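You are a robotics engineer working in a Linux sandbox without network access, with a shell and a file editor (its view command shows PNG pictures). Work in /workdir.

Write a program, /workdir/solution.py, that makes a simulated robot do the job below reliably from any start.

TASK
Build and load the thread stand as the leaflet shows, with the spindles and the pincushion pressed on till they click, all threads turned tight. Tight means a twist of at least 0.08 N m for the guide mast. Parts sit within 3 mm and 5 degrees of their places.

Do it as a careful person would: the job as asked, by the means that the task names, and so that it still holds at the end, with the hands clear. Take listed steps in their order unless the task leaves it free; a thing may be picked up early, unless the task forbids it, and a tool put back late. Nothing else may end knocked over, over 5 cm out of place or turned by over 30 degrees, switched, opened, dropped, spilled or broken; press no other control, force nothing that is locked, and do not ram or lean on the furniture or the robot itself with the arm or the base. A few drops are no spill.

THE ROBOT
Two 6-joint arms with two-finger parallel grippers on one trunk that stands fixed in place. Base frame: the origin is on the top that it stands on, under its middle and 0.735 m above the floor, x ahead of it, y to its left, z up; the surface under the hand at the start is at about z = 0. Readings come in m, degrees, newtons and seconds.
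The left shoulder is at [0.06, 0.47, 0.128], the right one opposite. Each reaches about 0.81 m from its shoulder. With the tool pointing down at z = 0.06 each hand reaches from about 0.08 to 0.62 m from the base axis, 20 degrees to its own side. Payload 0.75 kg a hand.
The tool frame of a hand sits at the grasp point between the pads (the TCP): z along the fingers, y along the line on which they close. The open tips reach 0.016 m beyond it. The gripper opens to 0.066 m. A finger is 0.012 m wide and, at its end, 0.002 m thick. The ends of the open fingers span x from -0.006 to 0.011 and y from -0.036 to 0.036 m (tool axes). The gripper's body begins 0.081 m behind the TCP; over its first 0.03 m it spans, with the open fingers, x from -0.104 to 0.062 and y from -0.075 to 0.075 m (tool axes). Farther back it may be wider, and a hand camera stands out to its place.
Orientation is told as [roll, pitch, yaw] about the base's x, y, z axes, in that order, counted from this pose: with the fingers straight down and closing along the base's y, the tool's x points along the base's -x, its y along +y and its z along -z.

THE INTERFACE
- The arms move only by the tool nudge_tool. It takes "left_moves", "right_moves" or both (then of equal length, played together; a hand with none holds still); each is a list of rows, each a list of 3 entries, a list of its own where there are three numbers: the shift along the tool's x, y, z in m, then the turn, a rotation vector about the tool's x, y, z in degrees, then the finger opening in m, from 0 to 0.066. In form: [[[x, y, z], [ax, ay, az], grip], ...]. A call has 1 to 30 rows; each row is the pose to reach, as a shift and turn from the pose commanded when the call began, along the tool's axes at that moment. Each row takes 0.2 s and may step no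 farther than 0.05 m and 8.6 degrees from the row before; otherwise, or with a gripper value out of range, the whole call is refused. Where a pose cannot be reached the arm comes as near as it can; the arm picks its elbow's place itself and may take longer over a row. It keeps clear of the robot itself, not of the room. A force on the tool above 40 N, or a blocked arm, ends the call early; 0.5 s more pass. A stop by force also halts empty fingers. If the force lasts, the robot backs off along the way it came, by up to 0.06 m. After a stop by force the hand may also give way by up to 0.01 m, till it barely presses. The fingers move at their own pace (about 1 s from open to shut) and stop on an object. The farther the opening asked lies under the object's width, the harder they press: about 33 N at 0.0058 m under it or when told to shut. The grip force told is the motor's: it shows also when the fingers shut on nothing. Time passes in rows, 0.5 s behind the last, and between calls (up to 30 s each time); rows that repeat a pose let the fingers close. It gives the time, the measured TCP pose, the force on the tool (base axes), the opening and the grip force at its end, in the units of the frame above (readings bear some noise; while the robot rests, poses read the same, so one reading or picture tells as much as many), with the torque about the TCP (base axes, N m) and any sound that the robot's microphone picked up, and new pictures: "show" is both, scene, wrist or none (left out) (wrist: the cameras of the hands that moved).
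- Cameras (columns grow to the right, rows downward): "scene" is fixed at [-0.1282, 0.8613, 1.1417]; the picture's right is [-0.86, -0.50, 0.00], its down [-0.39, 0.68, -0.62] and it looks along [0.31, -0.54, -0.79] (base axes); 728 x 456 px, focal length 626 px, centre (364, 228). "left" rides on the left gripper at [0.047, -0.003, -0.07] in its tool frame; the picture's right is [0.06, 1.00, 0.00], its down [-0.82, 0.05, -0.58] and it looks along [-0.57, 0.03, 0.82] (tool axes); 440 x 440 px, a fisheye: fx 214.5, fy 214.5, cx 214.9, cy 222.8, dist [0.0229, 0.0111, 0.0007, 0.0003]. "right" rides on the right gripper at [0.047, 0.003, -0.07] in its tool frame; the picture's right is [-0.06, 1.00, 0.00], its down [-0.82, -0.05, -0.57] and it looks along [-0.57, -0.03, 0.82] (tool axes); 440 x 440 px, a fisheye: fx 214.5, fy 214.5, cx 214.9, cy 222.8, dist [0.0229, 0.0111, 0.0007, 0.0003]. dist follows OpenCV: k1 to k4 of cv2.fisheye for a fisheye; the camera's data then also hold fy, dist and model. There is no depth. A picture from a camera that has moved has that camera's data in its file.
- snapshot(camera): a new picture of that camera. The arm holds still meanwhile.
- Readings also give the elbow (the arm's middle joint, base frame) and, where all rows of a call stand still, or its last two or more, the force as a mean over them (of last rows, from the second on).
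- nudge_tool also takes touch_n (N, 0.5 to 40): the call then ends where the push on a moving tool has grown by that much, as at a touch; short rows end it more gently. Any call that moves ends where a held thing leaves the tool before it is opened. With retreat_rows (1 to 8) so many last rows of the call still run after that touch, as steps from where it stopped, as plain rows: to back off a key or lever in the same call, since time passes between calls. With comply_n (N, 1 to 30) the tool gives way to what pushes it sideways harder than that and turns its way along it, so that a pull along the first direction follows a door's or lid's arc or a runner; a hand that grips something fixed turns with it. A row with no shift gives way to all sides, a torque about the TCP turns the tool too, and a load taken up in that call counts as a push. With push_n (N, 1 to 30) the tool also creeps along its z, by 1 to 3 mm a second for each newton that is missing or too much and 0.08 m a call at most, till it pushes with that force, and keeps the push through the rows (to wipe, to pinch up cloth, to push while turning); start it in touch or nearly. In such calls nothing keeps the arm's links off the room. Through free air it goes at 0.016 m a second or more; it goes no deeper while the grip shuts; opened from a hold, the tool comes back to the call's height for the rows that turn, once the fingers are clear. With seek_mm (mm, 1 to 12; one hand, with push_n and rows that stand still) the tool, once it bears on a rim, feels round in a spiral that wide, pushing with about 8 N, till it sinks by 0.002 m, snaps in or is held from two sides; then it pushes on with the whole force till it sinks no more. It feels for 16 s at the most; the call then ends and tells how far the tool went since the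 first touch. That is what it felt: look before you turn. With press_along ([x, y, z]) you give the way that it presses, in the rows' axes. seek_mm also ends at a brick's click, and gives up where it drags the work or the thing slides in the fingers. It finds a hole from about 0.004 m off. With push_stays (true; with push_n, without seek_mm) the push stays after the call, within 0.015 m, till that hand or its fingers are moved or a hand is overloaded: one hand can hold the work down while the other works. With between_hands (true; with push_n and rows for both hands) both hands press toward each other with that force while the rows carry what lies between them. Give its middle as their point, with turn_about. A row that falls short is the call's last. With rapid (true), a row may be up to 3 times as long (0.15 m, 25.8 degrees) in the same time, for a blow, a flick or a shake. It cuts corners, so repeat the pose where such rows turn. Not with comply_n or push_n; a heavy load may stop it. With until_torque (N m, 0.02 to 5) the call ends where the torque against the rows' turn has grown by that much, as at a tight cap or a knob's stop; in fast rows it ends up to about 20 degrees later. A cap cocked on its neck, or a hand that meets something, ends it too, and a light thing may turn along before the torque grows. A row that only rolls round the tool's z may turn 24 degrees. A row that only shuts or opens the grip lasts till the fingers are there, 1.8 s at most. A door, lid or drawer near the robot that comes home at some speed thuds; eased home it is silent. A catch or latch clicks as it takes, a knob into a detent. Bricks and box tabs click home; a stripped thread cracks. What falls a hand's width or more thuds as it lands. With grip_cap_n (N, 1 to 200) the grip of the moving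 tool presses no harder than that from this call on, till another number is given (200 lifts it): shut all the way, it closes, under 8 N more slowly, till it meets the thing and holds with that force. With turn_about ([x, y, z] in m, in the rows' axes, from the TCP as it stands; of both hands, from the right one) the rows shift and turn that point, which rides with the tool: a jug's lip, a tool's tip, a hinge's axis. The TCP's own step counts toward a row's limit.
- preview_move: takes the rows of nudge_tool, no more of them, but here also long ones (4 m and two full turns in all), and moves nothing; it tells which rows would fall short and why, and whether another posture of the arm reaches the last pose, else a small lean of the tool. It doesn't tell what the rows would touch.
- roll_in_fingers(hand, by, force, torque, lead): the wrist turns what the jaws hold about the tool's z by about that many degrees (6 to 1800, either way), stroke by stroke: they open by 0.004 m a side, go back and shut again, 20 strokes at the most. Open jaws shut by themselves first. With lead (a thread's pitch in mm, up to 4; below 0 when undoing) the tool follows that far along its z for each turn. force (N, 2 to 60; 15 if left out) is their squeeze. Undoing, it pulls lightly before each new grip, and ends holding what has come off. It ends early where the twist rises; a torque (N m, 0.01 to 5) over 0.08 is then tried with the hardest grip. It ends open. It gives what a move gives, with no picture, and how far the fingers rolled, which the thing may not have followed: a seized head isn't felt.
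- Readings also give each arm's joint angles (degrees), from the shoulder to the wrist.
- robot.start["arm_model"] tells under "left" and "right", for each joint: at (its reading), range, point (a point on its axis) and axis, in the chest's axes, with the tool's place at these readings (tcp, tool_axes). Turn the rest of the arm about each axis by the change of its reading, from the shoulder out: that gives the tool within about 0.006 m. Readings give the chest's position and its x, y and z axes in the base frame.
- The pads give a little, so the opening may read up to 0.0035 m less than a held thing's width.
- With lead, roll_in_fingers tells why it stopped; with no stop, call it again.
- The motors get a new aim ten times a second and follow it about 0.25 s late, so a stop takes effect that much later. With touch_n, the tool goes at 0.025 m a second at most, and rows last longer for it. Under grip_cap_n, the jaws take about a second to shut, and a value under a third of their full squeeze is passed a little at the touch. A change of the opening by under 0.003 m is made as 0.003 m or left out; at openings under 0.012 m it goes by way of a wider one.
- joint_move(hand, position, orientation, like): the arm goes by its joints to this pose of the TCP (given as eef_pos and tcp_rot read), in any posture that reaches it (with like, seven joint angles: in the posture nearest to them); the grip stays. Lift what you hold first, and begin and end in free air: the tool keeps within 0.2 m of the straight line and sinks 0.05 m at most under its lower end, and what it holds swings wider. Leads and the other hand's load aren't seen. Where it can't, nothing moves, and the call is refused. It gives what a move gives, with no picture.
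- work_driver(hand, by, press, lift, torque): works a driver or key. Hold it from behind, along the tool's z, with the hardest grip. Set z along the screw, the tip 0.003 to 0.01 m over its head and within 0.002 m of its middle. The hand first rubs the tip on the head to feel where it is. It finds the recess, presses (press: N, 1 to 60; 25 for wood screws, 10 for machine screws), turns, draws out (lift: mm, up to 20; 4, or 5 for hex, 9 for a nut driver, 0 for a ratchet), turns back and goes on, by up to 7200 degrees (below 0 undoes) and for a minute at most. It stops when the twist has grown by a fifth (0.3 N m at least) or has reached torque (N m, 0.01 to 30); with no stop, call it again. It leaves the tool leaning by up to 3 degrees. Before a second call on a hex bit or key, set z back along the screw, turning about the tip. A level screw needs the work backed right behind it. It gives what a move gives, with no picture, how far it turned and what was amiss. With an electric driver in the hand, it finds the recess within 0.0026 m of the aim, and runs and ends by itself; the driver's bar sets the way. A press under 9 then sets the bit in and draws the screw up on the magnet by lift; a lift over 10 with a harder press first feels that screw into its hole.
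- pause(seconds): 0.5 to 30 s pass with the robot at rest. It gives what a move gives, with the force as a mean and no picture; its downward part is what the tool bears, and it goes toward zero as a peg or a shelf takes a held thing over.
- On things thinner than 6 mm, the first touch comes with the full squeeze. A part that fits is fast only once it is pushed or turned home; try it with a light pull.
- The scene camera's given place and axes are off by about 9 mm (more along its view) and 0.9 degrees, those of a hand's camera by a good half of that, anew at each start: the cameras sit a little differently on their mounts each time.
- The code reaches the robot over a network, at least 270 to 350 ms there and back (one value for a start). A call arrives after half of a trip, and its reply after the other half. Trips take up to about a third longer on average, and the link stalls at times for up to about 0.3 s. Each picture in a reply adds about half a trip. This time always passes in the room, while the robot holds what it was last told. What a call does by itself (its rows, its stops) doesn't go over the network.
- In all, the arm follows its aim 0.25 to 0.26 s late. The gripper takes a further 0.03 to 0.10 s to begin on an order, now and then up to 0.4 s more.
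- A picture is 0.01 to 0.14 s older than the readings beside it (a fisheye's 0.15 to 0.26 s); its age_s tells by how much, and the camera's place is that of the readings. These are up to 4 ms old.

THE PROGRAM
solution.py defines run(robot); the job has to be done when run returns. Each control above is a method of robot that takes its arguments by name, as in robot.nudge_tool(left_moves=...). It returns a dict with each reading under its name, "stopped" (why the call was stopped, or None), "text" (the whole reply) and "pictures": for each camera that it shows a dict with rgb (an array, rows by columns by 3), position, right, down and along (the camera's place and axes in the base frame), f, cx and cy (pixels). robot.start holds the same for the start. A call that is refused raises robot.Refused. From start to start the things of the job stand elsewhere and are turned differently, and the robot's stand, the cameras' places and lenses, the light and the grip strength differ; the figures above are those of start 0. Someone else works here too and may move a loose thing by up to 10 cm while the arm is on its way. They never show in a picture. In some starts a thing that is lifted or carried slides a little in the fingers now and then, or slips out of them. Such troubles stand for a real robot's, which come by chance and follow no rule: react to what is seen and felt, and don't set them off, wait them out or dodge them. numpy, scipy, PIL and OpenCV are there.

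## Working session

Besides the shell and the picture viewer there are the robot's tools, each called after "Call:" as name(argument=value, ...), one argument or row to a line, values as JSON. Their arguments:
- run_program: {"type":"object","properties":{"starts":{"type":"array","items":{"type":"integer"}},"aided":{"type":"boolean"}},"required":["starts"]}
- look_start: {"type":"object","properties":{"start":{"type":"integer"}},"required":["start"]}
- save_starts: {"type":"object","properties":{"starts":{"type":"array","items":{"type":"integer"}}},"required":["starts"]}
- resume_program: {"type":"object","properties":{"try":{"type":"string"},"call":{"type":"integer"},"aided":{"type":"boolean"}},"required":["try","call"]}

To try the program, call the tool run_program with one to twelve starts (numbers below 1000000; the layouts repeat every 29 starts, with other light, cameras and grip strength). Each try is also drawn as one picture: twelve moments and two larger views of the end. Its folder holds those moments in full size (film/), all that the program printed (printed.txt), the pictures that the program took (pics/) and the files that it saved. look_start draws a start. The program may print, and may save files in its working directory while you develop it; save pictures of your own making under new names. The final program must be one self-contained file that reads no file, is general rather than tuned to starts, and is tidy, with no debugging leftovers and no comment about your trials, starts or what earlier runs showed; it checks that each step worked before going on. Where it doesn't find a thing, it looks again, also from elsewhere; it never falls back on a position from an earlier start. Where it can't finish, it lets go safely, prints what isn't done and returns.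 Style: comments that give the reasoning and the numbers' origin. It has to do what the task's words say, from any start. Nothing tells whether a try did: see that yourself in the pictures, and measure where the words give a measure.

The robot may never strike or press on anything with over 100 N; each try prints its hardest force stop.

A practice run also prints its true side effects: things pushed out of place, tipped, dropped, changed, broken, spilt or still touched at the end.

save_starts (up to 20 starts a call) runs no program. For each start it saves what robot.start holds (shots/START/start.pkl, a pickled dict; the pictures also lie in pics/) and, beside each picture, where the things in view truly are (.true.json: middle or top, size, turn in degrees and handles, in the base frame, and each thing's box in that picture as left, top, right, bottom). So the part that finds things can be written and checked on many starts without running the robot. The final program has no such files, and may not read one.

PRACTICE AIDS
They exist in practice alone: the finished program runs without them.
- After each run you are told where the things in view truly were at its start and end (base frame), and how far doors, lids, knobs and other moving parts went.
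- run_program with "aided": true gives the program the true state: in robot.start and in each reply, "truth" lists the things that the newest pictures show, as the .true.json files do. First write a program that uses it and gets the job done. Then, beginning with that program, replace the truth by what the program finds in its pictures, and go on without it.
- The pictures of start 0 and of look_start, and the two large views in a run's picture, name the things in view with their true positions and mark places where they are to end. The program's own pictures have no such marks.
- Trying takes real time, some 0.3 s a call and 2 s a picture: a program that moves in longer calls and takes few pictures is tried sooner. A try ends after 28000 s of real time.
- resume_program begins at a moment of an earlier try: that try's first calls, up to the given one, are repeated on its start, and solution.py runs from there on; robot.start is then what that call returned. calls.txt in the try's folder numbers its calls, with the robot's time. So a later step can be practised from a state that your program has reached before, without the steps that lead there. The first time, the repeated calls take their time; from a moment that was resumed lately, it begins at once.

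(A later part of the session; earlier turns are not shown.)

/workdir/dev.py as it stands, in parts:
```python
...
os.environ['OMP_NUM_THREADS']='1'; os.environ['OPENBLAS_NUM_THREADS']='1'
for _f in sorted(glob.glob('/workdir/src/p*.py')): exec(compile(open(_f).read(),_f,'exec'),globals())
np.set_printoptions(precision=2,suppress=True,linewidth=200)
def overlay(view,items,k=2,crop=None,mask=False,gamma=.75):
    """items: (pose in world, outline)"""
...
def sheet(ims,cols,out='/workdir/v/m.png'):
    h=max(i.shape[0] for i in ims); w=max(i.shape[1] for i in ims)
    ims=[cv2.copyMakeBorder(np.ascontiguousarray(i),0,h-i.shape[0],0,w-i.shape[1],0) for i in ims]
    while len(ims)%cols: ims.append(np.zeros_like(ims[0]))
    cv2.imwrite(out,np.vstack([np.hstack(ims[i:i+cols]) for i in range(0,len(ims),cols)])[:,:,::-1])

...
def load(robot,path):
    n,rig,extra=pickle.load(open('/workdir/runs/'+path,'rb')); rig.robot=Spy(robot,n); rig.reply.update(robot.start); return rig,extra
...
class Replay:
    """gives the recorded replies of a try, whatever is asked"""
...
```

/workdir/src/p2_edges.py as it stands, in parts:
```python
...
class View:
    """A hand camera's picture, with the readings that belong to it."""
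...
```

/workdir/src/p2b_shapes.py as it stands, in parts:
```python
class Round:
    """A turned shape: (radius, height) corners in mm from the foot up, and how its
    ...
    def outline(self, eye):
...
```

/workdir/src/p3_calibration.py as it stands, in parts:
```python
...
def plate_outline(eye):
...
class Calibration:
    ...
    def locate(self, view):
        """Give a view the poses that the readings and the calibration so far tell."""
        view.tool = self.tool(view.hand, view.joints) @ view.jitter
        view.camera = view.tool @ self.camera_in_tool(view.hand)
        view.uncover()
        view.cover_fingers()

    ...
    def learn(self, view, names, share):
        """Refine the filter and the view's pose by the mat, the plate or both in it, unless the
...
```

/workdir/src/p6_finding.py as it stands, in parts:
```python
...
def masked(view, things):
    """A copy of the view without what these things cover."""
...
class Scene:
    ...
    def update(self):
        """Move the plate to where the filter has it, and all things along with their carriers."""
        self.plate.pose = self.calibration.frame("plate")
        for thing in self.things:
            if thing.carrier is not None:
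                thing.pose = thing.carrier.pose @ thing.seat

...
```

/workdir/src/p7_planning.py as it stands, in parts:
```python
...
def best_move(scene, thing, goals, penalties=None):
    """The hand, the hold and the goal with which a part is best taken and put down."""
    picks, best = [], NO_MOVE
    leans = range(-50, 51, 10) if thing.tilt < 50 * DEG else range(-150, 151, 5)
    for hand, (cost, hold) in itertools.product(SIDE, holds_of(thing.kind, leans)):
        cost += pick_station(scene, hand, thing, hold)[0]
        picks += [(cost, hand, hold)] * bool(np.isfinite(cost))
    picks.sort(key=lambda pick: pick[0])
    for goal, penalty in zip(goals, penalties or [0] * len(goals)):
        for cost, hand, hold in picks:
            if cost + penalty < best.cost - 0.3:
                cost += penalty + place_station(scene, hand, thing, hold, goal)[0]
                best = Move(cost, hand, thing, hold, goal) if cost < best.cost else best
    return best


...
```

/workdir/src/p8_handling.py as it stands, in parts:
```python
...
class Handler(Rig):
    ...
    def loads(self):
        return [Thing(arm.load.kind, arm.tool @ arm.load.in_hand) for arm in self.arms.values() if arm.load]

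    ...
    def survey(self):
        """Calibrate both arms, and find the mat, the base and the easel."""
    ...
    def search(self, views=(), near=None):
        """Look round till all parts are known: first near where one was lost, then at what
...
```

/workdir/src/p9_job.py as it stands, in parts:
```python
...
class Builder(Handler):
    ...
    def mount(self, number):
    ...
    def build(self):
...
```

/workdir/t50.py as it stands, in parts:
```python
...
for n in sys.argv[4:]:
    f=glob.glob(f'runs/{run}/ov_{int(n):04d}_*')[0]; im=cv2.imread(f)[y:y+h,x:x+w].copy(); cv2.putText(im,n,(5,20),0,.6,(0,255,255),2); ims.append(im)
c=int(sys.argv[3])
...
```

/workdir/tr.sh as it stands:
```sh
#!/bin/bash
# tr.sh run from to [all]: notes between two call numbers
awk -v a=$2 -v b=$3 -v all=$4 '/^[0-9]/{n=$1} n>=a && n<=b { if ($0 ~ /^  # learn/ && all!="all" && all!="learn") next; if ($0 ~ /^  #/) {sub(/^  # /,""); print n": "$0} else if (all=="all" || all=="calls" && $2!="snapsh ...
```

```bash
cd /workdir && python3 pk.py 031_start22 | cut -c1-3000; echo; python3 pk.py 031_start26 | cut -c1-3000; echo; ./tr.sh 031_start23 1122 1220
```

```text
| aside | 66 GuiBarL0 | 117 slid [290.14 174.75] -89.6978764460299 True | 129 MasL0 2 d-7 STOP@176(stopped in row 14 (left hand): the torque grew by the amount asked; th) tw[0.15 0.14 0.24 0.21] | 199 MasL0 top3 0 5 d-4 STOP@270(stopped in row 6 (left hand): the torque grew by the amount asked; the) tw[0.05 0.16 0.19 0.12] | 291 PinR20 6 P8 P12 <snap@323> P16 d-2 | 335 SpiL0 IH[ 3.5 -0.2 -0.1 0.1 2.4 0. ] 0.45 0.54 top3 7 <snap@373> P8 d-1 | 386 SpiL0 -0 1 -2 -1 7 <snap@483> P8 d-1 | 497 SpiL0 1 1 -0 -0 -1 1 0 7 <snap@644> P8 d0 !!652 the cone holder is no longer where it was | 666 ConHolL0 -0 -1 <pop@720> 6 d-73 seat1.8/.68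 reach[ 0.79 -0.12 0.03] 0.57 reach[ 0.42 -0.32 0.11] 0.62 <snap@744> P8 | 756 ConHolL7 7 d-73 seat2.5/.75 | 795 ConHolL30 -0 <pop@830> 12 d-68 seat2.0/.73 reach[0.9 0.19 0.04] 0.57 reach[ 0.44 -0.21 0.08] 0.59 <snap@853> P8 | aside | 867 BluConR0 IH[ 0.5 0. -2.6 0.2 -0.3 -0. ] 0.83 0.83 | 892 BluConL10 8 <pop@920> d-2 seat0.7/.89 reach[0. 0. 0.] 0.00 reach[0. 0. 0.] 0.00 P8 <snap@953> P13 | 968 BeiConL40 8 d-2 seat1.4/.80 | 1019 PinConR40 0 8 d-2 seat2.2/.92 | aside | 1090 BluBobR0 | 1119 BluBobL10 8 d0 seat1.6/.68 | aside | 1174 BeiBobR0 | 1205 BeiBobL10 1 6 d-0 seat4.0/.74 | aside | 1275 PinBobR0 | 1306 PinBobL20 1 0 1 1 2 -2 2 2 2 1 2 1 2 4 3 0 1 -1 1 3 !!1661 the pink bobbin doesn't go on 4 1 -4 4 1 IH[-0.2 -0. 0.4 0.1 -3. -0. ] 0.63 0.64 -3 1 2 2 1 2 2 2 -3 2 2 2 2 2 3 !!2029 the pink bobbin doesn't go on 2 2 2 3 -1 2 3 -0 2 2 0 -0 6 d2 seat3.2/.16 seat3.0/.10 seat3.1/.16 !!2309 the pink bobbin isn't in its place seat0.0/.00 seat0.7/.05 seat0.7/.05 | 2329 PinBobL20 -1 -3 -1 -1 -1 -2 -1 -1 -1 -1 -1 -1 -1 -1 -1 -1 -1 -1 -1 -1 !!2609 the pink bobbin doesn't go on -1 -1 -1 -1 -1 -1 -1 -1 -1 -1 -1 -1 -1 -1 -1 -1 -1 -1 -1 -1 !!2877 the pink bobbin doesn't go on -1 -1 -1 -1 -1 -1 -1 -1 -1 -1 -1 -1 -1 -1 -1 -1 -1 -1 -1 -1 !!3171 the pink bobbin doesn't go on -1 -1 -2 -1 -1 -1 -1 -1 -1 -1 -1 -1 -1 -1 -1 -1 -1 -1 -1 -1 !!3438 the pink bobbin doesn't go on -0 -3 0 -1 -1 -1 -1 -1 -1 -1 -1 -1 -1 -1 -2 -2 -1 -1 -1 -1 !!3736 the pink bobbin doesn't go on -2 -1 -2 -1 -1 -1 -2 -1 -1 -2 -1 -1 -1 -1 -1 -3 -2 -2 -2 -2 !!3970 the pink bobbin doesn't go on -2 -2 -2 -2 -2 -2 -2 -2 -2 -2 -2 -2 -1 -2 -2 -2 -2 -2 -2 -2 !!4204 the pink bobbin doesn't go on IH[-2.3 0.1 3.7 -0. -0.7 -0. ] 0.52 0.69

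| 76 slid [326.59 68.77] 41.73842999589417 True | 88 MasL0 -0 top2 -2 4 d-5 STOP@179(stopped in row 7 (left hand): the torque grew by the amount asked; the) tw[0.19 0.21 0.17 0.25] | 196 MasL0 5 d-4 STOP@242(stopped in row 7 (left hand): the torque grew by the amount asked; the) tw[0.13 0.21 0.27 0.14] | aside | 264 PinR36 | aside | 297 PinR19 | aside | 333 PinR10 | 362 PinR38 0 -2 -0 6 P8 P12 <snap@458> P16 d-0 | 473 SpiL0 7 P8 <snap@500> P12 d-2 | 515 SpiL0 7 <snap@545> P8 d-1 | 558 SpiL0 -0 8 <snap@619> d-1 | 632 ConHolL0 <pop@659> 9 d-71 seat1.3/.78 reach[ 0.06 -0.38 0.02] 0.60 reach[-0.27 -0.48 0.03] 0.60 <snap@684> P8 | 698 ConHolL0 6 d-74 seat1.3/.81 | 739 ConHolL18 -1 -2 <pop@780> 10 d-69 seat1.8/.72 reach[0.48 0.26 0.09] 0.62 reach[0.64 0.69 0.07] 0.62 <snap@807> P8 | 821 BluConR14 12 <pop stopped in row 14 (right h@842> !!842 the blue cone sticks on its way down reach[ 0.2 -0.95 -0.05] 0.57 reach[-0.01 -0.31 0.05] 0.63 <snap@877> P8 | 889 BluConR20 14 !!910 the blue cone sticks on its way down 1 9 d-4 seat2.3/.83 | 971 BeiConR30 -2 1 10 !!1023 the beige cone sticks on its way down IH[-0.2 0. -0.3 -0.5 3.7 -0. ] 0.52 0.55 1 12 d-5 seat5.8/.37 seat5.5/.43 seat5.3/.55 !!1105 the beige cone isn't in its place seat0.0/.00 seat2.6/.26 seat2.9/.45 seat3.2/.73 | aside | 1127 PinConR10 IH[ 0.3 -0.1 -3.3 0.2 0.4 -0. ] 0.80 0.80 | 1152 PinConL0 8 d-3 seat2.0/.94 | 1203 BluBobR10 -0 0 -1 -0 -0 -0 -0 -0 -0 -4 -0 -0 -0 -0 -0 -0 -0 -0 -0 -2 !!1543 the blue bobbin doesn't go on -0 -0 -0 -0 -0 -0 -0 -0 -1 -0 -4 -0 -0 -0 -0 -1 -0 -0 -0 -0 !!1855 the blue bobbin doesn't go on -0 -2 -0 -1 -0 -3 -1 -0 -0 -0 -0 -0 -1 -0 -0 -0 -2 -0 -0 -0 !!2153 the blue bobbin doesn't go on -0 -0 -0 -0 -1 -1 -0 -0 -0 -0 -0 -1 -0 -0 -0 -0 -4 -0 -0 -0 !!2483 the blue bobbin doesn't go on -1 -0 -1 -0 -0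 -0 -1 -0 -0 -1 -0 -0 -0 -1 -0 -1 -0 -2 -0 -0 !!2788 the blue bobbin doesn't go on -0 -1 -0 -0 -0 -1 -1 -1 -1 -0 -0 -1 -0 -1 -1 -0 -0 -0 -1 -0 !!3097 the blue bobbin doesn't go on -0 -2 -1 -0 -1 -0 -1 -0 -2 -1 -1 -2 -0 -3 -0 -1 -3 -0 -1 -1 !!3419 the blue bobbin doesn't go on -0 -3 -3 -1 -0 -2 -2 -0 -0 -0 -2 -0 -1 -0 -0 -2 -1 -1 -1 -1 !!3717 the blue bobbin doesn't go on -0 -1 -0 -1 -1 -1 -1 -1 -0 -1 -1 -0 -1 -1 -0 -1 -1 -0 -2 -1 !!4020 the blue bobbin doesn't go on -1 -1 -0 -3 -1 -1 -1 -1 -1 -1 -1 -1 -0 -1 -0 -1 -1 -1 -0 -1 !!4310 the blue bobbin doesn't go on

1122: pick beige bobbin left [-0.23 0.28 -0.44] lean 10
1125: in hand beige bobbin [-1. 0. 1.9 -0. -0.3 -0. ] 0.83 0.83
1128: in hand beige bobbin [-0.6 0. 0.9 -0.1 -1.2 -0. ] 0.60 0.71
1130: in hand beige bobbin [0. 0. 0. -0. -0.4 0. ] 0.80 0.80
1140: peck beige bobbin 0 [0.24 -0.16] sunk 1.3 [3.7 -3.5 6.3]
1143: in hand beige bobbin [0. 0. -0. -0. -0.3 0. ] 0.84 0.84
1155: peck beige bobbin 1 [0.12 1.03] sunk 0.6 [2.4 -3.1 6.8]
1158: in hand beige bobbin [-0. 0. 0. -0. -0.2 -0. ] 0.80 0.80
1176: peck beige bobbin 2 [-0.05 -0.6 ] sunk -0.8 [1.3 0. 0.4]
1179: in hand beige bobbin [0. 0. 0. -0. -0.1 0. ] 0.86 0.86
1197: peck beige bobbin 3 [-0.56 0.17] sunk 0.3 [3.6 -4.4 1.1]
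1200: in hand beige bobbin [-0. 0. 0.1 -0. -0.2 0. ] 0.80 0.82
1215: peck beige bobbin 4 [-0.93 0.02] sunk 0.9 [3.2 -3.6 6. ]
1218: in hand beige bobbin [-0. 0. 0. -0. -0.2 0. ] 0.82 0.82
```

```bash
cd /workdir && ls runs/031_start23/ov_11[2-9]* runs/031_start26/ov_12* runs/031_start22/ov_13[0-5]* | xargs -n1 basename | tr '\n' ' '; ./tr.sh 031_start26 1200 1260 learn | grep -v creep | head -50
```

```text
ov_1309_pink_bobbin.jpg ov_1311_pink_bobbin.jpg ov_1313_pink_bobbin.jpg ov_1327_pink_bobbin.jpg ov_1347_pink_bobbin.jpg ov_1125_beige_bobbin.jpg ov_1128_beige_bobbin.jpg ov_1130_beige_bobbin.jpg ov_1143_beige_bobbin.jpg ov_1158_beige_bobbin.jpg ov_1179_beige_bobbin.jpg ov_1206_blue_bobbin.jpg ov_1208_blue_bobbin.jpg ov_1210_blue_bobbin.jpg ov_1225_blue_bobbin.jpg ov_1241_blue_bobbin.jpg ov_1259_blue_bobbin.jpg ov_1274_blue_bobbin.jpg ov_1293_blue_bobbin.jpg 1203: pick blue bobbin right [1.13 0.62 1.34] lean 10
1206: learn ['mat', 'plate'] [12. 9.] [14 10] 0.9
1206: in hand blue bobbin [-0.8 0. 0.4 0. -0.1 -0. ] 0.87 0.87
1208: learn ['mat', 'plate'] [10. 34.] [13 59] 3.6
1208: in hand blue bobbin [0. -0. -0.2 -0. -0.1 0. ] 0.85 0.85
1210: learn ['mat', 'plate'] [7. 28.] [10 53] 3.0
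1210: in hand blue bobbin [0. -0. -0.1 -0. -0.2 0. ] 0.81 0.81
1212: learn ['mat', 'plate'] [6. 25.] [7 47] 2.2
1212: learn ['plate'] [35.] [69] 2.3
1212: learn ['mat'] [6.] [21] 0.6
1212: learn ['mat', 'plate'] [6. 35.] [6 47] 0.7
1222: peck blue bobbin 0 [0.51 0.52] sunk -0.1 [3.4 5.4 3.6]
1225: learn ['mat', 'plate'] [7. 43.] [7 54] 0.8
1225: in hand blue bobbin [0. 0. -0.1 -0. -0.2 0. ] 0.83 0.83
1227: learn ['mat', 'plate'] [7. 37.] [7 51] 1.2
1238: peck blue bobbin 1 [-0.12 0.33] sunk 0.0 [3.2 2.3 5.9]
1241: learn ['mat', 'plate'] [7. 44.] [8 54] 0.6
1241: in hand blue bobbin [0. 0. -0. -0. -0.1 0. ] 0.83 0.83
1243: learn ['mat', 'plate'] [6. 34.] [6 50] 1.0
1256: peck blue bobbin 2 [0.18 -0.85] sunk -0.8 [2.6 4.8 1.2]
1259: learn ['mat', 'plate'] [7. 41.] [8 54] 0.4
1259: in hand blue bobbin [0. 0. -0. -0. -0.1 0. ] 0.83 0.83
```

```bash
cd /workdir && cat > t83.py <<'E'
"""t83.py cols w run:call ... : crop of overlays round (cx,cy) [ov px]"""
import cv2,sys,glob,numpy as np
c=int(sys.argv[1]); x,y,w,h=map(int,sys.argv[2].split(',')); k=float(sys.argv[3]); ims=[]
for a in sys.argv[4:]:
    run,ns=a.split(':')
    for n in ns.split(','):
        f=glob.glob(f'runs/{run}/ov_{int(n):04d}_*')[0]; im=cv2.resize(cv2.imread(f)[y:y+h,x:x+w],None,fx=k,fy=k,interpolation=cv2.INTER_CUBIC); cv2.putText(im,run.split('start')[1]+':'+n,(5,20),0,.6,(0,255,255),2); ims.append(im)
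while len(ims)%c: ims.append(ims[0]*0)
cv2.imwrite('v/m.png',np.vstack([np.hstack(ims[i:i+c]) for i in range(0,len(ims),c)]))
E
python3 t83.py 3 230,200,400,400 1.2 031_start23:1125,1143 031_start26:1206,1225 031_start22:1309,1327
```

```text
(no output)
```

View /workdir/v/m.png

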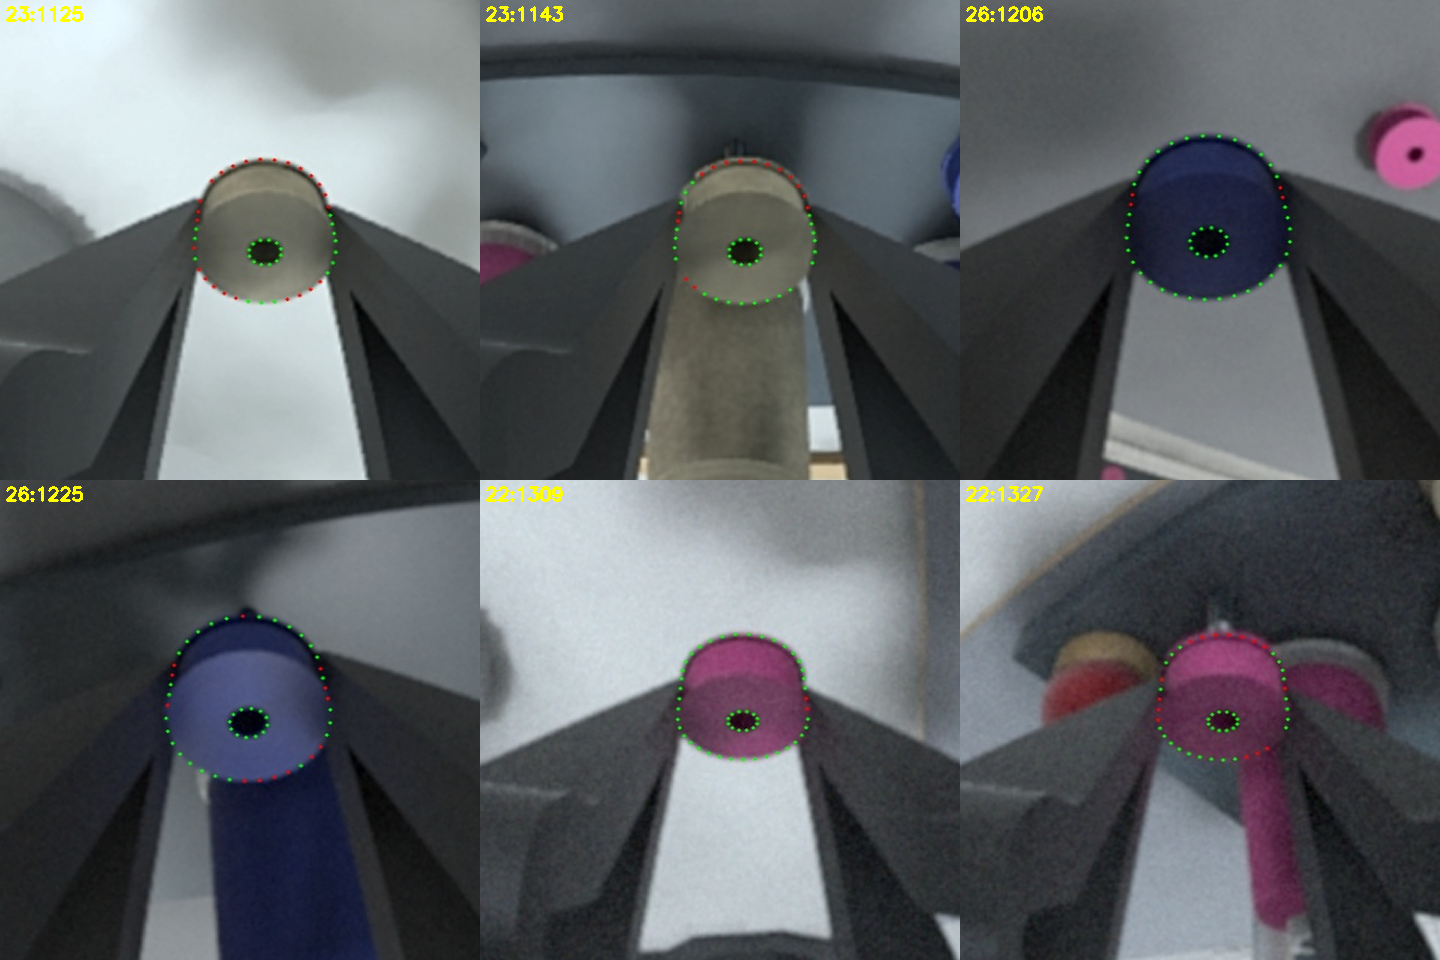

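```bash
cd /workdir && cat t74.py; cat t80.py; ls -la v/rec_*; cat src/p2_edges.py | sed -n 1,254p
```

```text
"""replay a run with the source it was made with; dump the looks at parts"""
from dev import *
import dev,inspect
run=sys.argv[1]; R=Replay(run); b=Builder(R); out=[]
def strip(v):
    w=copy.copy(v); w.rgb=cv2.imencode('.png',v.rgb)[1]; w.free=cv2.imencode('.png',v.free)[1]; return w
tr=dev.track
def track2(load,view,camera,bumped):
    out.append(('track',R.n,load.kind.name,load.in_hand.copy(),load.doubt.copy(),strip(view),camera,bumped)); return tr(load,view,camera,bumped)
dev.track=track2
def dbg(*a):
    if a[0]=='picture':
        ctx=sys._getframe(1).f_code.co_name
        if ctx!='sight_load': out.append((ctx,R.n,a[3].name,a[2].copy(),strip(a[1]),b.scene.plate.pose.copy(),b.scene.mat.copy()))
dev.DEBUG=dbg
def note(*a):
    if a[0] in('pick','peck','down'): 
        arm=[x for x in b.arms.values() if x.load]
        out.append((a[0],R.n,*a[1:],arm[0].load.in_hand.copy() if arm else None,arm[0].width if arm else None))
b.note=note
try: b.search(b.survey()); b.build()
except (End,Trouble,AssertionError) as e: print(run,'end',R.n,repr(e))
pickle.dump(out,open(f'v/rec_{run}.pkl','wb'))
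"""replay the in-hand tracking with the present model; predicted offsets at the pecks"""
from dev import *
import dev
name=sys.argv[1]; rows=[]
for f in sorted(glob.glob('v/rec_*.pkl')):
    R=pickle.load(open(f,'rb')); load=None; fresh=False; line=''
    for e in R:
        if e[0] in('sight','seated','reach_for') and len(e)>=7: plate=e[5]
        if e[0]=='pick':
            if line: print(line)
            fresh=name in e[2]; load=None; line=''
        if e[0]=='track' and name in e[2]:
            v=e[5]; v.rgb=cv2.imdecode(v.rgb,1); v.free=cv2.imdecode(v.free,0)
            if fresh: load=Thing(kind_by_name(e[2]),None); load.in_hand,load.doubt=e[3].copy(),e[4].copy(); fresh=False; first=e[3]; pick=e[1]
            ok=track(load,v,e[6],e[7]); tool=v.tool
        if e[0]=='peck' and name in e[2]:
            old=e[-2]; d=tool[:3,:3]@(load.in_hand-old)[:3,3]; off=plate[:3,:3]@np.r_[e[4],0]*MM
            ax=unit(np.cross(tool[:3,1],-UP)); ay=np.cross(UP,ax); sunk=float(e[5].split()[1])
            new=np.array([(off+d)@ax,(off+d)@ay])/MM; was=np.array([off@ax,off@ay])/MM
            if not line: line='%s:%d lean%.0f %s'%(f[-5],pick,angle_between(tool[:3,2],-UP)/DEG,(to_twist(pose(-PAD)@load.in_hand@inverse(first)@pose(PAD))*[1e3,1e3,1e3,57,57,57])[[0,2,4]].round(1))
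            line+=' (%.1f,%.1f)%s'%(*new,'OK' if sunk>3 else '%.0f'%(sunk-d[2]/MM)); rows.append((*was,*new,sunk,sunk-d[2]/MM))
    if line: print(line)
rows=np.array(rows); ok=rows[:,4]>3; np.save('v/rows.npy',rows)
print('ok',ok.sum(),rows[ok,:4].mean(0),rows[ok,:4].std(0),'fail',(~ok).sum(),rows[~ok].mean(0),rows[~ok].std(0))
-rw-r--r-- 1 agent agent 70636584 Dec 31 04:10 v/rec_030_start0.pkl
-rw-r--r-- 1 agent agent 36081847 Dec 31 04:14 v/rec_030_start1.pkl
-rw-r--r-- 1 agent agent 57926888 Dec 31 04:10 v/rec_030_start3.pkl
-rw-r--r-- 1 agent agent 63903303 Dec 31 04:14 v/rec_030_start4.pkl
-rw-r--r-- 1 agent agent 27537329 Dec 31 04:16 v/rec_030_start7.pkl
-rw-r--r-- 1 agent agent 33679249 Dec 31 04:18 v/rec_030_start8.pkl
# ----------------------------------------------------------------------------
# Pictures, and fitting the outlines of known shapes to their edges.
#
# An outline is an array with a row for each edge point, in the shape's frame:
# the point, the edge's direction, the outward direction, a weight for red, green
# and blue (the weighted colour rises outward), and 1 where it may also fall.
# ----------------------------------------------------------------------------
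DARKER = (0.33, 0.33, 0.33, 0)
BRIGHTER = (-0.33, -0.33, -0.33, 0)
ANY_SHADE = (0.33, 0.33, 0.33, 1)
PROFILE_STEP = 0.5  # px between the samples across an edge
EDGE_FLOOR = 0.02  # relative change per px that grain and soft shadows stay under
# Straight edges fit best with the lens's centre this many px off the given one.
CENTRE_OFFSET = np.array([-0.2, -0.9])


class View:
    """A hand camera's picture, with the readings that belong to it."""

    def __init__(self, hand, picture, width, nominal_mount):
        self.hand, self.width, self.rgb = hand, width, picture["rgb"]
        self.focal = np.array([picture["f"], picture["fy"]])
        self.centre = np.array([picture["cx"], picture["cy"]]) + CENTRE_OFFSET
        self.dist = np.array(picture["dist"])
        self.read = camera_of(picture) @ inverse(nominal_mount)
        self.joints = joints_for(hand, self.read)
        self.tool = self.camera = None  # true poses, set by the calibration
        self.jitter = np.eye(4)  # what the calibration's model leaves over in this picture
        self.free = np.ones(self.rgb.shape[:2], np.uint8)
        self.white = np.ones(3)
        self.faces_plate = self.shows_plate = False  # whether it should show the base plate, and does

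    def _radius_factor(self, angle):
        return 1 + angle**2 * np.polyval(self.dist[::-1], angle**2)

    def project(self, points):
        """Pixels of points in the camera's frame (OpenCV's fisheye model)."""
        points = np.asarray(points, float)
        aside = np.hypot(points[..., 0], points[..., 1]) + 1e-12
        angle = np.arctan2(aside, points[..., 2])
        scale = angle * self._radius_factor(angle) / aside
        return points[..., :2] * scale[..., None] * self.focal + self.centre

    def pixels(self, points):
        return self.project(apply(inverse(self.camera), points))

    def ray(self, pixel):
        flat = (np.asarray(pixel, float) - self.centre) / self.focal
        angle = radius = norm(flat) + 1e-9
        for _ in range(8):
            angle = radius / self._radius_factor(angle)
        return self.camera[:3, :3] @ np.r_[flat / radius * np.sin(angle), np.cos(angle)]

    def at_height(self, pixel, z):
        ray = self.ray(pixel)
        return self.camera[:3, 3] + ray * (z - self.camera[2, 3]) / min(ray[2], -1e-3)

    def shows(self, pixels):
        """Which pixels lie in the picture and are not covered."""
        index = np.round(pixels).astype(int)
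        limit = np.array(self.free.shape[::-1]) - 3
        inside = ((index >= 3) & (index < limit)).all(-1)
        index = np.clip(index, 0, limit)
        return inside & (self.free[index[..., 1], index[..., 0]] > 0)

    def colours(self, pixels):
        grid = np.atleast_2d(pixels).astype(np.float32)
        grid = grid if grid.ndim == 3 else grid[None]
        found = cv2.remap(self.rgb.astype(np.float32), grid[..., 0], grid[..., 1],
                          cv2.INTER_LINEAR, borderMode=cv2.BORDER_REPLICATE)
        return found.reshape(np.shape(pixels)[:-1] + (3,))

    def uncover(self):
        """Everything inside the fisheye's image circle (67 degrees) counts as seen."""
        self.free[:] = 0
        cv2.circle(self.free, tuple(np.int32(self.centre)), int(1.17 * self.focal[0]), 1, -1)

    def cover_fingers(self):
        for side in (1, -1):
            corners = FINGER_SHADOW * [1, side, 1] + [0, side * self.width / 2, 0]
            rim = np.vstack([np.linspace(a, b, 10) for a, b in zip(corners, np.roll(corners, -1, 0))])
            cv2.fillPoly(self.free, [np.int32(np.round(self.pixels(apply(self.tool, rim))))], 0)

    def cover(self, points, free=0):
        """Leave out the part of the picture that the hull of these points takes up; or take it in."""
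        local = apply(inverse(self.camera), points)
        local = local[local[:, 2] > 0]
        if len(local) > 2:
            hull = cv2.convexHull(np.int32(np.round(self.project(local))))
            cv2.fillConvexPoly(self.free, hull, free)
            cv2.polylines(self.free, [hull], True, free, 15 if free else 3)


def camera_of(picture):
    u, _, v = np.linalg.svd(np.c_[picture["right"], picture["down"], picture["along"]])
    return pose(picture["position"], u @ v)


def line_edge(a, b, outward, look, count):
    a, b = np.array(a, float), np.array(b, float)
    points = a + (b - a) * ((np.arange(count) + 0.5) / count)[:, None]
    return np.hstack([points, np.tile(np.r_[unit(b - a), outward, look], (count, 1))])


def ring_edge(centre, radius, look, count):
    angle = np.arange(count) * 2 * np.pi / count
    outward = np.c_[np.cos(angle), np.sin(angle), 0 * angle]
    return np.hstack([centre + radius * outward, np.cross(UP, outward), outward,
                      np.tile(look, (count, 1))])


def slab_edges(eye, half, bottom, top, side_look, top_look, spacing):
    """A slab's silhouette: the lower edge of a side that faces the eye, else the upper one."""
    edges = []
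    for axis, sign in itertools.product((0, 1), (1, -1)):
        outward, along = sign * np.eye(3)[axis], half[1 - axis] * np.eye(3)[1 - axis]
        facing = sign * eye[axis] > half[axis]
        middle = half[axis] * outward + UP * (bottom if facing else top)
        edges.append(line_edge(middle - along, middle + along, outward, side_look if facing else top_look,
                               max(3, int(2 * half[1 - axis] / spacing))))
    return np.vstack(edges)


def any_shade(outline):
    """The outline for a close fit: a colour's edge lies inside a shaded or shiny rim."""
    return lambda eye: outline(eye) * np.r_[np.ones(12), 0] + np.r_[np.zeros(12), 1]


def edge_profiles(view, in_camera, outline, reach):
    """For the outline's visible points: how strongly the picture shows such an edge at each
    offset up to reach px, and how that offset changes with a twist of the shape."""
    edges = outline(inverse(in_camera)[:3, 3])
    edges = edges[view.shows(view.project(apply(in_camera, edges[:, :3])))]
    if not len(edges):
        return np.zeros((0, int(2 * reach / PROFILE_STEP) + 1)), np.zeros((0, 6))
    points, tiny = edges[:, :3], 1e-5
    pixel = view.project(apply(in_camera, points))
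    slope = np.stack([view.project(apply(in_camera, points + tiny * e)) - pixel
                      for e in np.eye(3)], -1) / tiny
    along = unit(np.einsum("nij,nj->ni", slope, edges[:, 3:6]))
    normal = along[:, ::-1] * [1, -1]
    normal *= np.sign(np.einsum("ni,nij,nj->n", normal, slope, edges[:, 6:9]))[:, None]
    by_shift = np.einsum("ni,nij->nj", normal, slope)
    margin = 4
    offsets = np.arange(-reach - margin, reach + margin + 0.01, PROFILE_STEP)
    grid = pixel[:, None] + offsets[:, None] * normal[:, None]
    samples = view.colours(np.vstack([grid + k * along[:, None] for k in (-1.2, 0, 1.2)]))
    samples = samples.reshape(3, len(points), -1, 3).mean(0) / view.white
    # Dividing by the local level makes an edge in shadow count as much as one in the light.
    change = (gaussian_filter1d(samples, 1.4, axis=1, order=1) / PROFILE_STEP
              / (gaussian_filter1d(samples.mean(2, keepdims=True), 8, axis=1) + 12))
    strength = np.einsum("nsc,nc->ns", change, edges[:, 9:12])
    strength = np.where(edges[:, 12:13] > 0, np.sqrt((change**2).mean(2)), strength) * view.shows(grid)
    cut = int(margin / PROFILE_STEP)
    return strength[:, cut:-cut], np.hstack([by_shift, np.cross(points, by_shift)])


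def nearest_edges(strength, reach):
    """The offset and strength of each profile's best peak, nearer ones preferred."""
    offsets = np.arange(-reach, reach + 0.01, PROFILE_STEP)
    peak = (strength[:, 1:-1] > strength[:, :-2]) & (strength[:, 1:-1] >= strength[:, 2:])
    merit = peak * np.maximum(strength[:, 1:-1], 0) * np.exp(-(offsets[1:-1] / reach) ** 2)
    rows, best = np.arange(len(strength)), merit.argmax(1) + 1
    a, b, c = (strength[rows, best + k] for k in (-1, 0, 1))
    found = merit.max(1) > 0
    fine = np.where(found, (a - c) / np.minimum(2 * (a - 2 * b + c), -1e-9), 0)
    return offsets[best] + PROFILE_STEP * fine, b * found


Fit = namedtuple("Fit", "z weight found seen")


def fit_outlines(pairs, place, size, search=True):
    """Find the unknowns z (a priori standard normal) for which the outlines lie on the edges.

    pairs are (view, outline); place(z) gives each shape's pose in its view's camera frame.
    Gives z, its inverse covariance, and for each pair how many points were found and seen.
    """
    def linearise(z):
        poses, tiny = place(z), 1e-3
        back = [inverse(p) for p in poses]
        steps = np.array([[b @ p for b, p in zip(back, place(z + tiny * e))] for e in np.eye(size)])
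        twists = np.concatenate([steps[..., :3, 3], steps[..., [2, 0, 1], [1, 2, 0]]], -1)
        return twists.transpose(1, 2, 0) / tiny

    def measure(z, reach):
        parts = [edge_profiles(view, p, outline, reach) for (view, outline), p in zip(pairs, place(z))]
        owner = np.concatenate([np.full(len(s), i) for i, (s, _) in enumerate(parts)]).astype(int)
        return (np.vstack([s for s, _ in parts]),
                np.vstack([j @ t for (_, j), t in zip(parts, twists)]), owner)

    z = np.zeros(size)
    twists = linearise(z)
    for spread in (1.0, 0.3) if search else ():
        _, jacobian, _ = measure(z, 1)
        if len(jacobian) < 6:
            break
        doubt = spread * np.percentile(np.linalg.norm(jacobian, axis=1), 80)
        if doubt < 1.2:
            break
        reach = int(np.clip(2.5 * doubt, 4, 45))
        strength, jacobian, _ = measure(z, reach)
        z = z + search_edges(strength, jacobian, reach, z, spread)
        twists = linearise(z) if spread == 1.0 else twists
    for reach in (4, 3, 2):
        strength, jacobian, owner = measure(z, reach)
        offset, height = nearest_edges(strength, reach)
        trust, step = np.clip(height / EDGE_FLOOR - 1, 0, 2) / 2, np.zeros(size)
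        for scale in (0.6 * reach, 0.4 * reach, 0.8):
            # Neighbouring points err alike, so each counts as if it were 0.7 px uncertain.
            weight = trust / (1 + ((offset - jacobian @ step) / scale) ** 2) ** 2 / 0.7**2
            normal = jacobian.T @ (jacobian * weight[:, None]) + np.eye(size)
            step = np.linalg.solve(normal, jacobian.T @ (weight * offset) - z)
        z = z + step
    good = (trust > 0) & (abs(offset - jacobian @ step) < 1.0)
    return Fit(z, normal, np.bincount(owner, good, len(pairs)), np.bincount(owner, None, len(pairs)))


def rough_merits(view, poses, edges):
    """From 0 to 1 for each of many poses in the camera's frame: how well these edge points lie,
    to within a few pixels, on edges that run their way."""
    rgb = np.float32(view.rgb / view.white)
    level = cv2.GaussianBlur(rgb.mean(2), (0, 0), 4) + 12
    down, right = (gaussian_filter(rgb, (0.8, 0.8, 0), order=order) for order in ((1, 0, 0), (0, 1, 0)))
    # Doubling a slope's angle makes rising and falling edges alike.
    slopes = gaussian_filter(((right + 1j * down) ** 2).mean(2) / level**2, 1.2)
    pixel, ahead = (view.project(points @ poses[:, :3, :3].transpose(0, 2, 1) + poses[:, None, :3, 3])
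                    for points in (edges[:, :3], edges[:, :3] + 1e-4 * edges[:, 3:6]))
    column, row = np.moveaxis(np.clip(pixel.round().astype(int), 0, len(slopes) - 1), -1, 0)
    across = -(slopes[row, column] / np.exp(2j * np.angle((ahead - pixel) @ [1, 1j]))).real
    return np.where(view.shows(pixel), np.tanh(np.sqrt(np.maximum(across, 0)) / (2 * EDGE_FLOOR)), 0.4).mean(1)


def search_edges(strength, jacobian, reach, z, spread):
    """The step of z that puts the most points on an edge, by ever narrower random trials."""
    rng = np.random.default_rng(0)
    _, gain, ways = np.linalg.svd(jacobian, full_matrices=False)
    ways = ways[: max(1, int((gain > 0.5 * np.sqrt(len(jacobian))).sum()))]
    moves, rows = jacobian @ ways.T, np.arange(len(jacobian))
    merit = np.tanh(np.maximum(strength, 0) / (3 * EDGE_FLOOR))
    mean, factor = np.zeros(len(ways)), spread * np.eye(len(ways))
    for _ in range(7):
        blur = max(1.0, 0.3 * np.median(np.linalg.norm(moves @ factor, axis=1)) / PROFILE_STEP)
        soft = gaussian_filter1d(maximum_filter1d(merit, int(blur) | 1, axis=1), 0.6 * blur, axis=1)
        soft[:, [0, -1]] = 0
        trials = mean + rng.standard_normal((800, len(ways))) @ factor.T
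        index = np.clip(((trials @ moves.T + reach) / PROFILE_STEP + 0.5).astype(int), 0, soft.shape[1] - 1)
        score = 60 * soft[rows, index].mean(1) - 0.5 * ((trials @ ways + z) ** 2).sum(1)
        best = trials[np.argsort(-score)[:30]]
        mean = best.mean(0)
        factor = np.linalg.cholesky(1.4 * np.atleast_2d(np.cov(best.T)) + 1e-8 * np.eye(len(ways)))
    return mean @ ways
```

```bash
cd /workdir && sed -i "s#glob.glob('/workdir/src/p\*.py')#glob.glob(os.environ.get('SRC','/workdir/src')+'/p*.py')#" dev.py && head -5 dev.py | tail -2 && rm v/rec_030* && cat > t84.py <<'E'
"""SRC=bak/src_runNNN t84.py RUN [stop]: replay; dump the state at every look (before it is learnt from) and at the notes"""
from dev import *
import dev
run=sys.argv[1]; R=Replay(run,stop=int(sys.argv[2]) if len(sys.argv)>2 else 10**9); b=Builder(R); out=[]
def state():
    return pickle.dumps(dict(cal=b.calibration,scene=b.scene,arms={h:(a.load,a.jitter,a.width,a.tool) for h,a in b.arms.items()},white=b.white,done=b.done,mounted=b.mounted))
look=b.look
def look2(hand):
    v=look(hand); out.append(('look',R.n,hand,sys._getframe(2).f_code.co_name+'<'+sys._getframe(3).f_code.co_name,state())); return v
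b.look=look2
def note(*a):
    if a[0] in('pick','peck','down','seated','TROUBLE','put down'): out.append((a[0],R.n,a[1:],None,state()))
b.note=note
try: b.search(b.survey()); b.build()
except (End,Trouble,AssertionError) as e: print(run,'end',R.n,repr(e))
pickle.dump(out,open(f'v/st_{run}.pkl','wb'))
E
cat >> dev.py <<'E'
_logs={}
def snaps(run):
    """call number -> (hand, picture with png, width)"""
    if run not in _logs:
        f=open(f'/workdir/runs/{run}/log.pkl','rb'); D={}; rep={}
        while True:
            try: n,name,k,r=pickle.load(f)
            except EOFError: break
            rep.update(r)
            if name=='snapshot' and k['camera']!='scene': D[n]=(k['camera'],r['pictures'][k['camera']],rep[k['camera']+'_width'])
        _logs.clear(); _logs[run]=D
    return _logs[run]
class State:
    """a dumped moment (t84): .b acts as a Builder without a robot, .view is the look"""
    def __init__(s,run,e):
        s.what,s.n,s.words,s.ctx=e[:4]; s.run=run; d=pickle.loads(e[4]); b=s.b=Builder.__new__(Builder)
        b.calibration,b.scene,b.white,b.done,b.mounted=d['cal'],d['scene'],d['white'],d['done'],d['mounted']; b.note=lambda *a:None
        b.arms={h:type('A',(),dict(hand=h,load=l,jitter=j,width=w,tool=t))() for h,(l,j,w,t) in d['arms'].items()}
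        if s.what=='look': s.arm=b.arms[s.words]; s.view=s.view_of(s.n)
        else: s.arm=next((a for a in b.arms.values() if a.load),None)
    def view_of(s,n):
        h,p,w=snaps(s.run)[n]; v=View(h,dict(p,rgb=cv2.imdecode(p['rgb'],1)),w,s.b.calibration.mount[h]); v.white=s.b.white[h]; s.b.calibration.locate(v); v.n=n; return v
def dumps(run): return pickle.load(open(f'/workdir/v/st_{run}.pkl','rb'))
def states(run,a=0,b=10**9,what=('look',)): return (State(run,e) for e in dumps(run) if a<=e[1]<=b and e[0] in what)
def state_at(run,n,what='look'): return next(states(run,n,n,(what,)))
E
(export SRC=/workdir/bak/src_run031; (python3 t84.py 031_start23; python3 t84.py 031_start22 2400; python3 t84.py 031_start11;  python3 t84.py 031_start16;  python3 t84.py 031_start17; python3 t84.py 031_start5) & (python3 t84.py 031_start26 1560;  python3 t84.py 031_start2; python3 t84.py 031_start13; python3 t84.py 031_start6); wait); ls -la v/st_*
```

```text
for _f in sorted(glob.glob(os.environ.get('SRC','/workdir/src')+'/p*.py')): exec(compile(open(_f).read(),_f,'exec'),globals())
np.set_printoptions(precision=2,suppress=True,linewidth=200)Traceback (most recent call last):
  File "/workdir/t84.py", line 14, in <module>
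    try: b.search(b.survey()); b.build()
                  ~~~~~~~~^^
  File "/workdir/bak/src_run031/p8_handling.py", line 181, in survey
    fingers.append(self.look(hand))
                   ~~~~~~~~~^^^^^^
  File "/workdir/t84.py", line 9, in look2
    v=look(hand); out.append(('look',R.n,hand,sys._getframe(2).f_code.co_name+'<'+sys._getframe(3).f_code.co_name,state())); return v
                                                                                  ~~~~~~~~~~~~~^^^
ValueError: call stack is not deep enough
Traceback (most recent call last):
  File "/workdir/t84.py", line 14, in <module>
    try: b.search(b.survey()); b.build()
                  ~~~~~~~~^^
  File "/workdir/bak/src_run031/p8_handling.py", line 181, in survey
    fingers.append(self.look(hand))
                   ~~~~~~~~~^^^^^^
  File "/workdir/t84.py", line 9, in look2
    v=look(hand); out.append(('look',R.n,hand,sys._getframe(2).f_code.co_name+'<'+sys._getframe(3).f_code.co_name,state())); return v
                                                                                  ~~~~~~~~~~~~~^^^
ValueError: call stack is not deep enough
Traceback (most recent call last):
  File "/workdir/t84.py", line 14, in <module>
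    try: b.search(b.survey()); b.build()
                  ~~~~~~~~^^
  File "/workdir/bak/src_run031/p8_handling.py", line 181, in survey
    fingers.append(self.look(hand))
                   ~~~~~~~~~^^^^^^
  File "/workdir/t84.py", line 9, in look2
    v=look(hand); out.append(('look',R.n,hand,sys._getframe(2).f_code.co_name+'<'+sys._getframe(3).f_code.co_name,state())); return v
                                                                                  ~~~~~~~~~~~~~^^^
ValueError: call stack is not deep enough
Traceback (most recent call last):
  File "/workdir/t84.py", line 14, in <module>
    try: b.search(b.survey()); b.build()
                  ~~~~~~~~^^
  File "/workdir/bak/src_run031/p8_handling.py", line 181, in survey
    fingers.append(self.look(hand))
                   ~~~~~~~~~^^^^^^
  File "/workdir/t84.py", line 9, in look2
    v=look(hand); out.append(('look',R.n,hand,sys._getframe(2).f_code.co_name+'<'+sys._getframe(3).f_code.co_name,state())); return v
                                                                                  ~~~~~~~~~~~~~^^^
ValueError: call stack is not deep enough
Traceback (most recent call last):
  File "/workdir/t84.py", line 14, in <module>
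    try: b.search(b.survey()); b.build()
                  ~~~~~~~~^^
  File "/workdir/bak/src_run031/p8_handling.py", line 181, in survey
    fingers.append(self.look(hand))
                   ~~~~~~~~~^^^^^^
  File "/workdir/t84.py", line 9, in look2
    v=look(hand); out.append(('look',R.n,hand,sys._getframe(2).f_code.co_name+'<'+sys._getframe(3).f_code.co_name,state())); return v
                                                                                  ~~~~~~~~~~~~~^^^
ValueError: call stack is not deep enough
Traceback (most recent call last):
  File "/workdir/t84.py", line 14, in <module>
    try: b.search(b.survey()); b.build()
                  ~~~~~~~~^^
  File "/workdir/bak/src_run031/p8_handling.py", line 181, in survey
    fingers.append(self.look(hand))
                   ~~~~~~~~~^^^^^^
  File "/workdir/t84.py", line 9, in look2
    v=look(hand); out.append(('look',R.n,hand,sys._getframe(2).f_code.co_name+'<'+sys._getframe(3).f_code.co_name,state())); return v
                                                                                  ~~~~~~~~~~~~~^^^
ValueError: call stack is not deep enough
Traceback (most recent call last):
  File "/workdir/t84.py", line 14, in <module>
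    try: b.search(b.survey()); b.build()
                  ~~~~~~~~^^
  File "/workdir/bak/src_run031/p8_handling.py", line 181, in survey
    fingers.append(self.look(hand))
                   ~~~~~~~~~^^^^^^
  File "/workdir/t84.py", line 9, in look2
    v=look(hand); out.append(('look',R.n,hand,sys._getframe(2).f_code.co_name+'<'+sys._getframe(3).f_code.co_name,state())); return v
                                                                                  ~~~~~~~~~~~~~^^^
ValueError: call stack is not deep enough
Traceback (most recent call last):
  File "/workdir/t84.py", line 14, in <module>
    try: b.search(b.survey()); b.build()
                  ~~~~~~~~^^
  File "/workdir/bak/src_run031/p8_handling.py", line 181, in survey
    fingers.append(self.look(hand))
                   ~~~~~~~~~^^^^^^
  File "/workdir/t84.py", line 9, in look2
    v=look(hand); out.append(('look',R.n,hand,sys._getframe(2).f_code.co_name+'<'+sys._getframe(3).f_code.co_name,state())); return v
                                                                                  ~~~~~~~~~~~~~^^^
ValueError: call stack is not deep enough
Traceback (most recent call last):
  File "/workdir/t84.py", line 14, in <module>
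    try: b.search(b.survey()); b.build()
                  ~~~~~~~~^^
  File "/workdir/bak/src_run031/p8_handling.py", line 181, in survey
    fingers.append(self.look(hand))
                   ~~~~~~~~~^^^^^^
  File "/workdir/t84.py", line 9, in look2
    v=look(hand); out.append(('look',R.n,hand,sys._getframe(2).f_code.co_name+'<'+sys._getframe(3).f_code.co_name,state())); return v
                                                                                  ~~~~~~~~~~~~~^^^
ValueError: call stack is not deep enough
Traceback (most recent call last):
  File "/workdir/t84.py", line 14, in <module>
    try: b.search(b.survey()); b.build()
                  ~~~~~~~~^^
  File "/workdir/bak/src_run031/p8_handling.py", line 181, in survey
    fingers.append(self.look(hand))
                   ~~~~~~~~~^^^^^^
  File "/workdir/t84.py", line 9, in look2
    v=look(hand); out.append(('look',R.n,hand,sys._getframe(2).f_code.co_name+'<'+sys._getframe(3).f_code.co_name,state())); return v
                                                                                  ~~~~~~~~~~~~~^^^
ValueError: call stack is not deep enough
ls: cannot access 'v/st_*': No such file or directory
```

```bash
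cd /workdir && sed -i "s/sys._getframe(2).f_code.co_name+'<'+sys._getframe(3).f_code.co_name/'<'.join(f.name for f in traceback.extract_stack()[-3:0:-1][:3])/" t84.py && (export SRC=/workdir/bak/src_run031; (python3 t84.py 031_start23; python3 t84.py 031_start22 2400; python3 t84.py 031_start11;  python3 t84.py 031_start16;  python3 t84.py 031_start17; python3 t84.py 031_start5) & (python3 t84.py 031_start26 1560;  python3 t84.py 031_start2; python3 t84.py 031_start13; python3 t84.py 031_start6); wait) 2>&1 | tail -20; ls -la v/st_*
```

```text
Still running in the background as job /tmp/bash_jobs.1000/36a7b22d6a25 (pid 9966).
```

```bash
cd /workdir && cat /tmp/bash_jobs.1000/36a7b22d6a25/stdout; cat > t85.py <<'E'
"""t85.py cols k w run:calls : plate (with pins) over the look, after learning; crop round the load's foot"""
from dev import *
PIN=Round([(2.5,0),(2.5,15),(1.5,16)],ANY_SHADE,spacing=2)
def pins(eye): return np.vstack([plate_outline(eye)]+[PIN.outline(eye-p)+np.r_[p,np.zeros(10)] for p in PINS])
ims=[]; c,k,w=int(sys.argv[1]),float(sys.argv[2]),int(sys.argv[3])
for a in sys.argv[4:]:
    run,ns=a.split(':')
    for n in ns.split(','):
        s=state_at(run,int(n)); b=s.b; v=s.view; b.learn(v)
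        v=masked(v,b.loads()+[t for t in b.scene.things if t.kind not in(PLATE,POST,FOOT)])
        im=np.ascontiguousarray(overlay(v,[(b.scene.plate.pose,pins),(b.scene.mat,mat_outline)],k=int(k),crop=(215,180,w) if w<200 else None,gamma=.55))
        cv2.putText(im,run.split('start')[1]+':'+n,(5,20),0,.6,(255,255,0),2); ims.append(im)
sheet(ims,c)
E
python3 t85.py 3 1 220 031_start23:1143,1145 031_start26:1225,1227 031_start22:1327,1329 && python3 -c "
import cv2; im=cv2.imread('v/m.png'); print(im.shape)"; python3 t85.py 2 2 190 031_start23:1143 031_start26:1225 031_start22:1327 031_start22:1121
```

```text
mast: the base can't be slid to where the left hand reaches both studs
mast: the base can't be slid to where the left hand reaches both studs
mast: the base can't be slid to where the left hand reaches both studs
mast: the base can't be slid to where the left hand reaches both studs
mast: the base can't be slid to where the left hand reaches both studs
mast: the base can't be slid to where the left hand reaches both studs
mast: the base can't be slid to where the left hand reaches both studs
mast: the base can't be slid to where the left hand reaches both studs
mast: the base can't be slid to where the left hand reaches both studs
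mast: the base can't be slid to where the left hand reaches both studs
031_start17 end 59 Trouble("the base can't be slid to where the left hand reaches both studs")
pincushion: the pincushion lies otherwise than it seemed
pincushion: the base is no longer where it was
blue cone: the blue cone sticks on its way down
pink cone: the pink cone lies otherwise than it seemed
pink cone: the pink cone sticks on its way down
guide bar: the base is no longer where it was
pincushion: the pincushion lies otherwise than it seemed
cone holder: the cone holder lies otherwise than it seemed
beige cone: the beige cone sticks on its way down
-rw-r--r-- 1 agent agent  1677949 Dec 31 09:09 v/st_031_start11.pkl
-rw-r--r-- 1 agent agent 10743011 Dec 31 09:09 v/st_031_start13.pkl
-rw-r--r-- 1 agent agent  1036005 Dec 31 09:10 v/st_031_start16.pkl
-rw-r--r-- 1 agent agent   475026 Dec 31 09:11 v/st_031_start17.pkl
-rw-r--r-- 1 agent agent  9016915 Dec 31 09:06 v/st_031_start2.pkl
-rw-r--r-- 1 agent agent 12867588 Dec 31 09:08 v/st_031_start22.pkl
-rw-r--r-- 1 agent agent 12072926 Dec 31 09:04 v/st_031_start23.pkl
-rw-r--r-- 1 agent agent  8079941 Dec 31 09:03 v/st_031_start26.pkl
-rw-r--r-- 1 agent agent  8251932 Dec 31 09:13 v/st_031_start5.pkl
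-rw-r--r-- 1 agent agent  8956467 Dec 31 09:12 v/st_031_start6.pkl
(880, 1320, 3)Traceback (most recent call last):
  File "/workdir/t85.py", line 9, in <module>
    s=state_at(run,int(n)); b=s.b; v=s.view; b.learn(v)
  File "/workdir/dev.py", line 177, in state_at
    def state_at(run,n,what='look'): return next(states(run,n,n,(what,)))
                                            ~~~~^^^^^^^^^^^^^^^^^^^^^^^^^
StopIteration
```

```bash
cd /workdir && python3 t85.py 2 2 190 031_start23:1143 031_start26:1225 031_start22:1327 031_start22:1124
```

```text
(no output)
```

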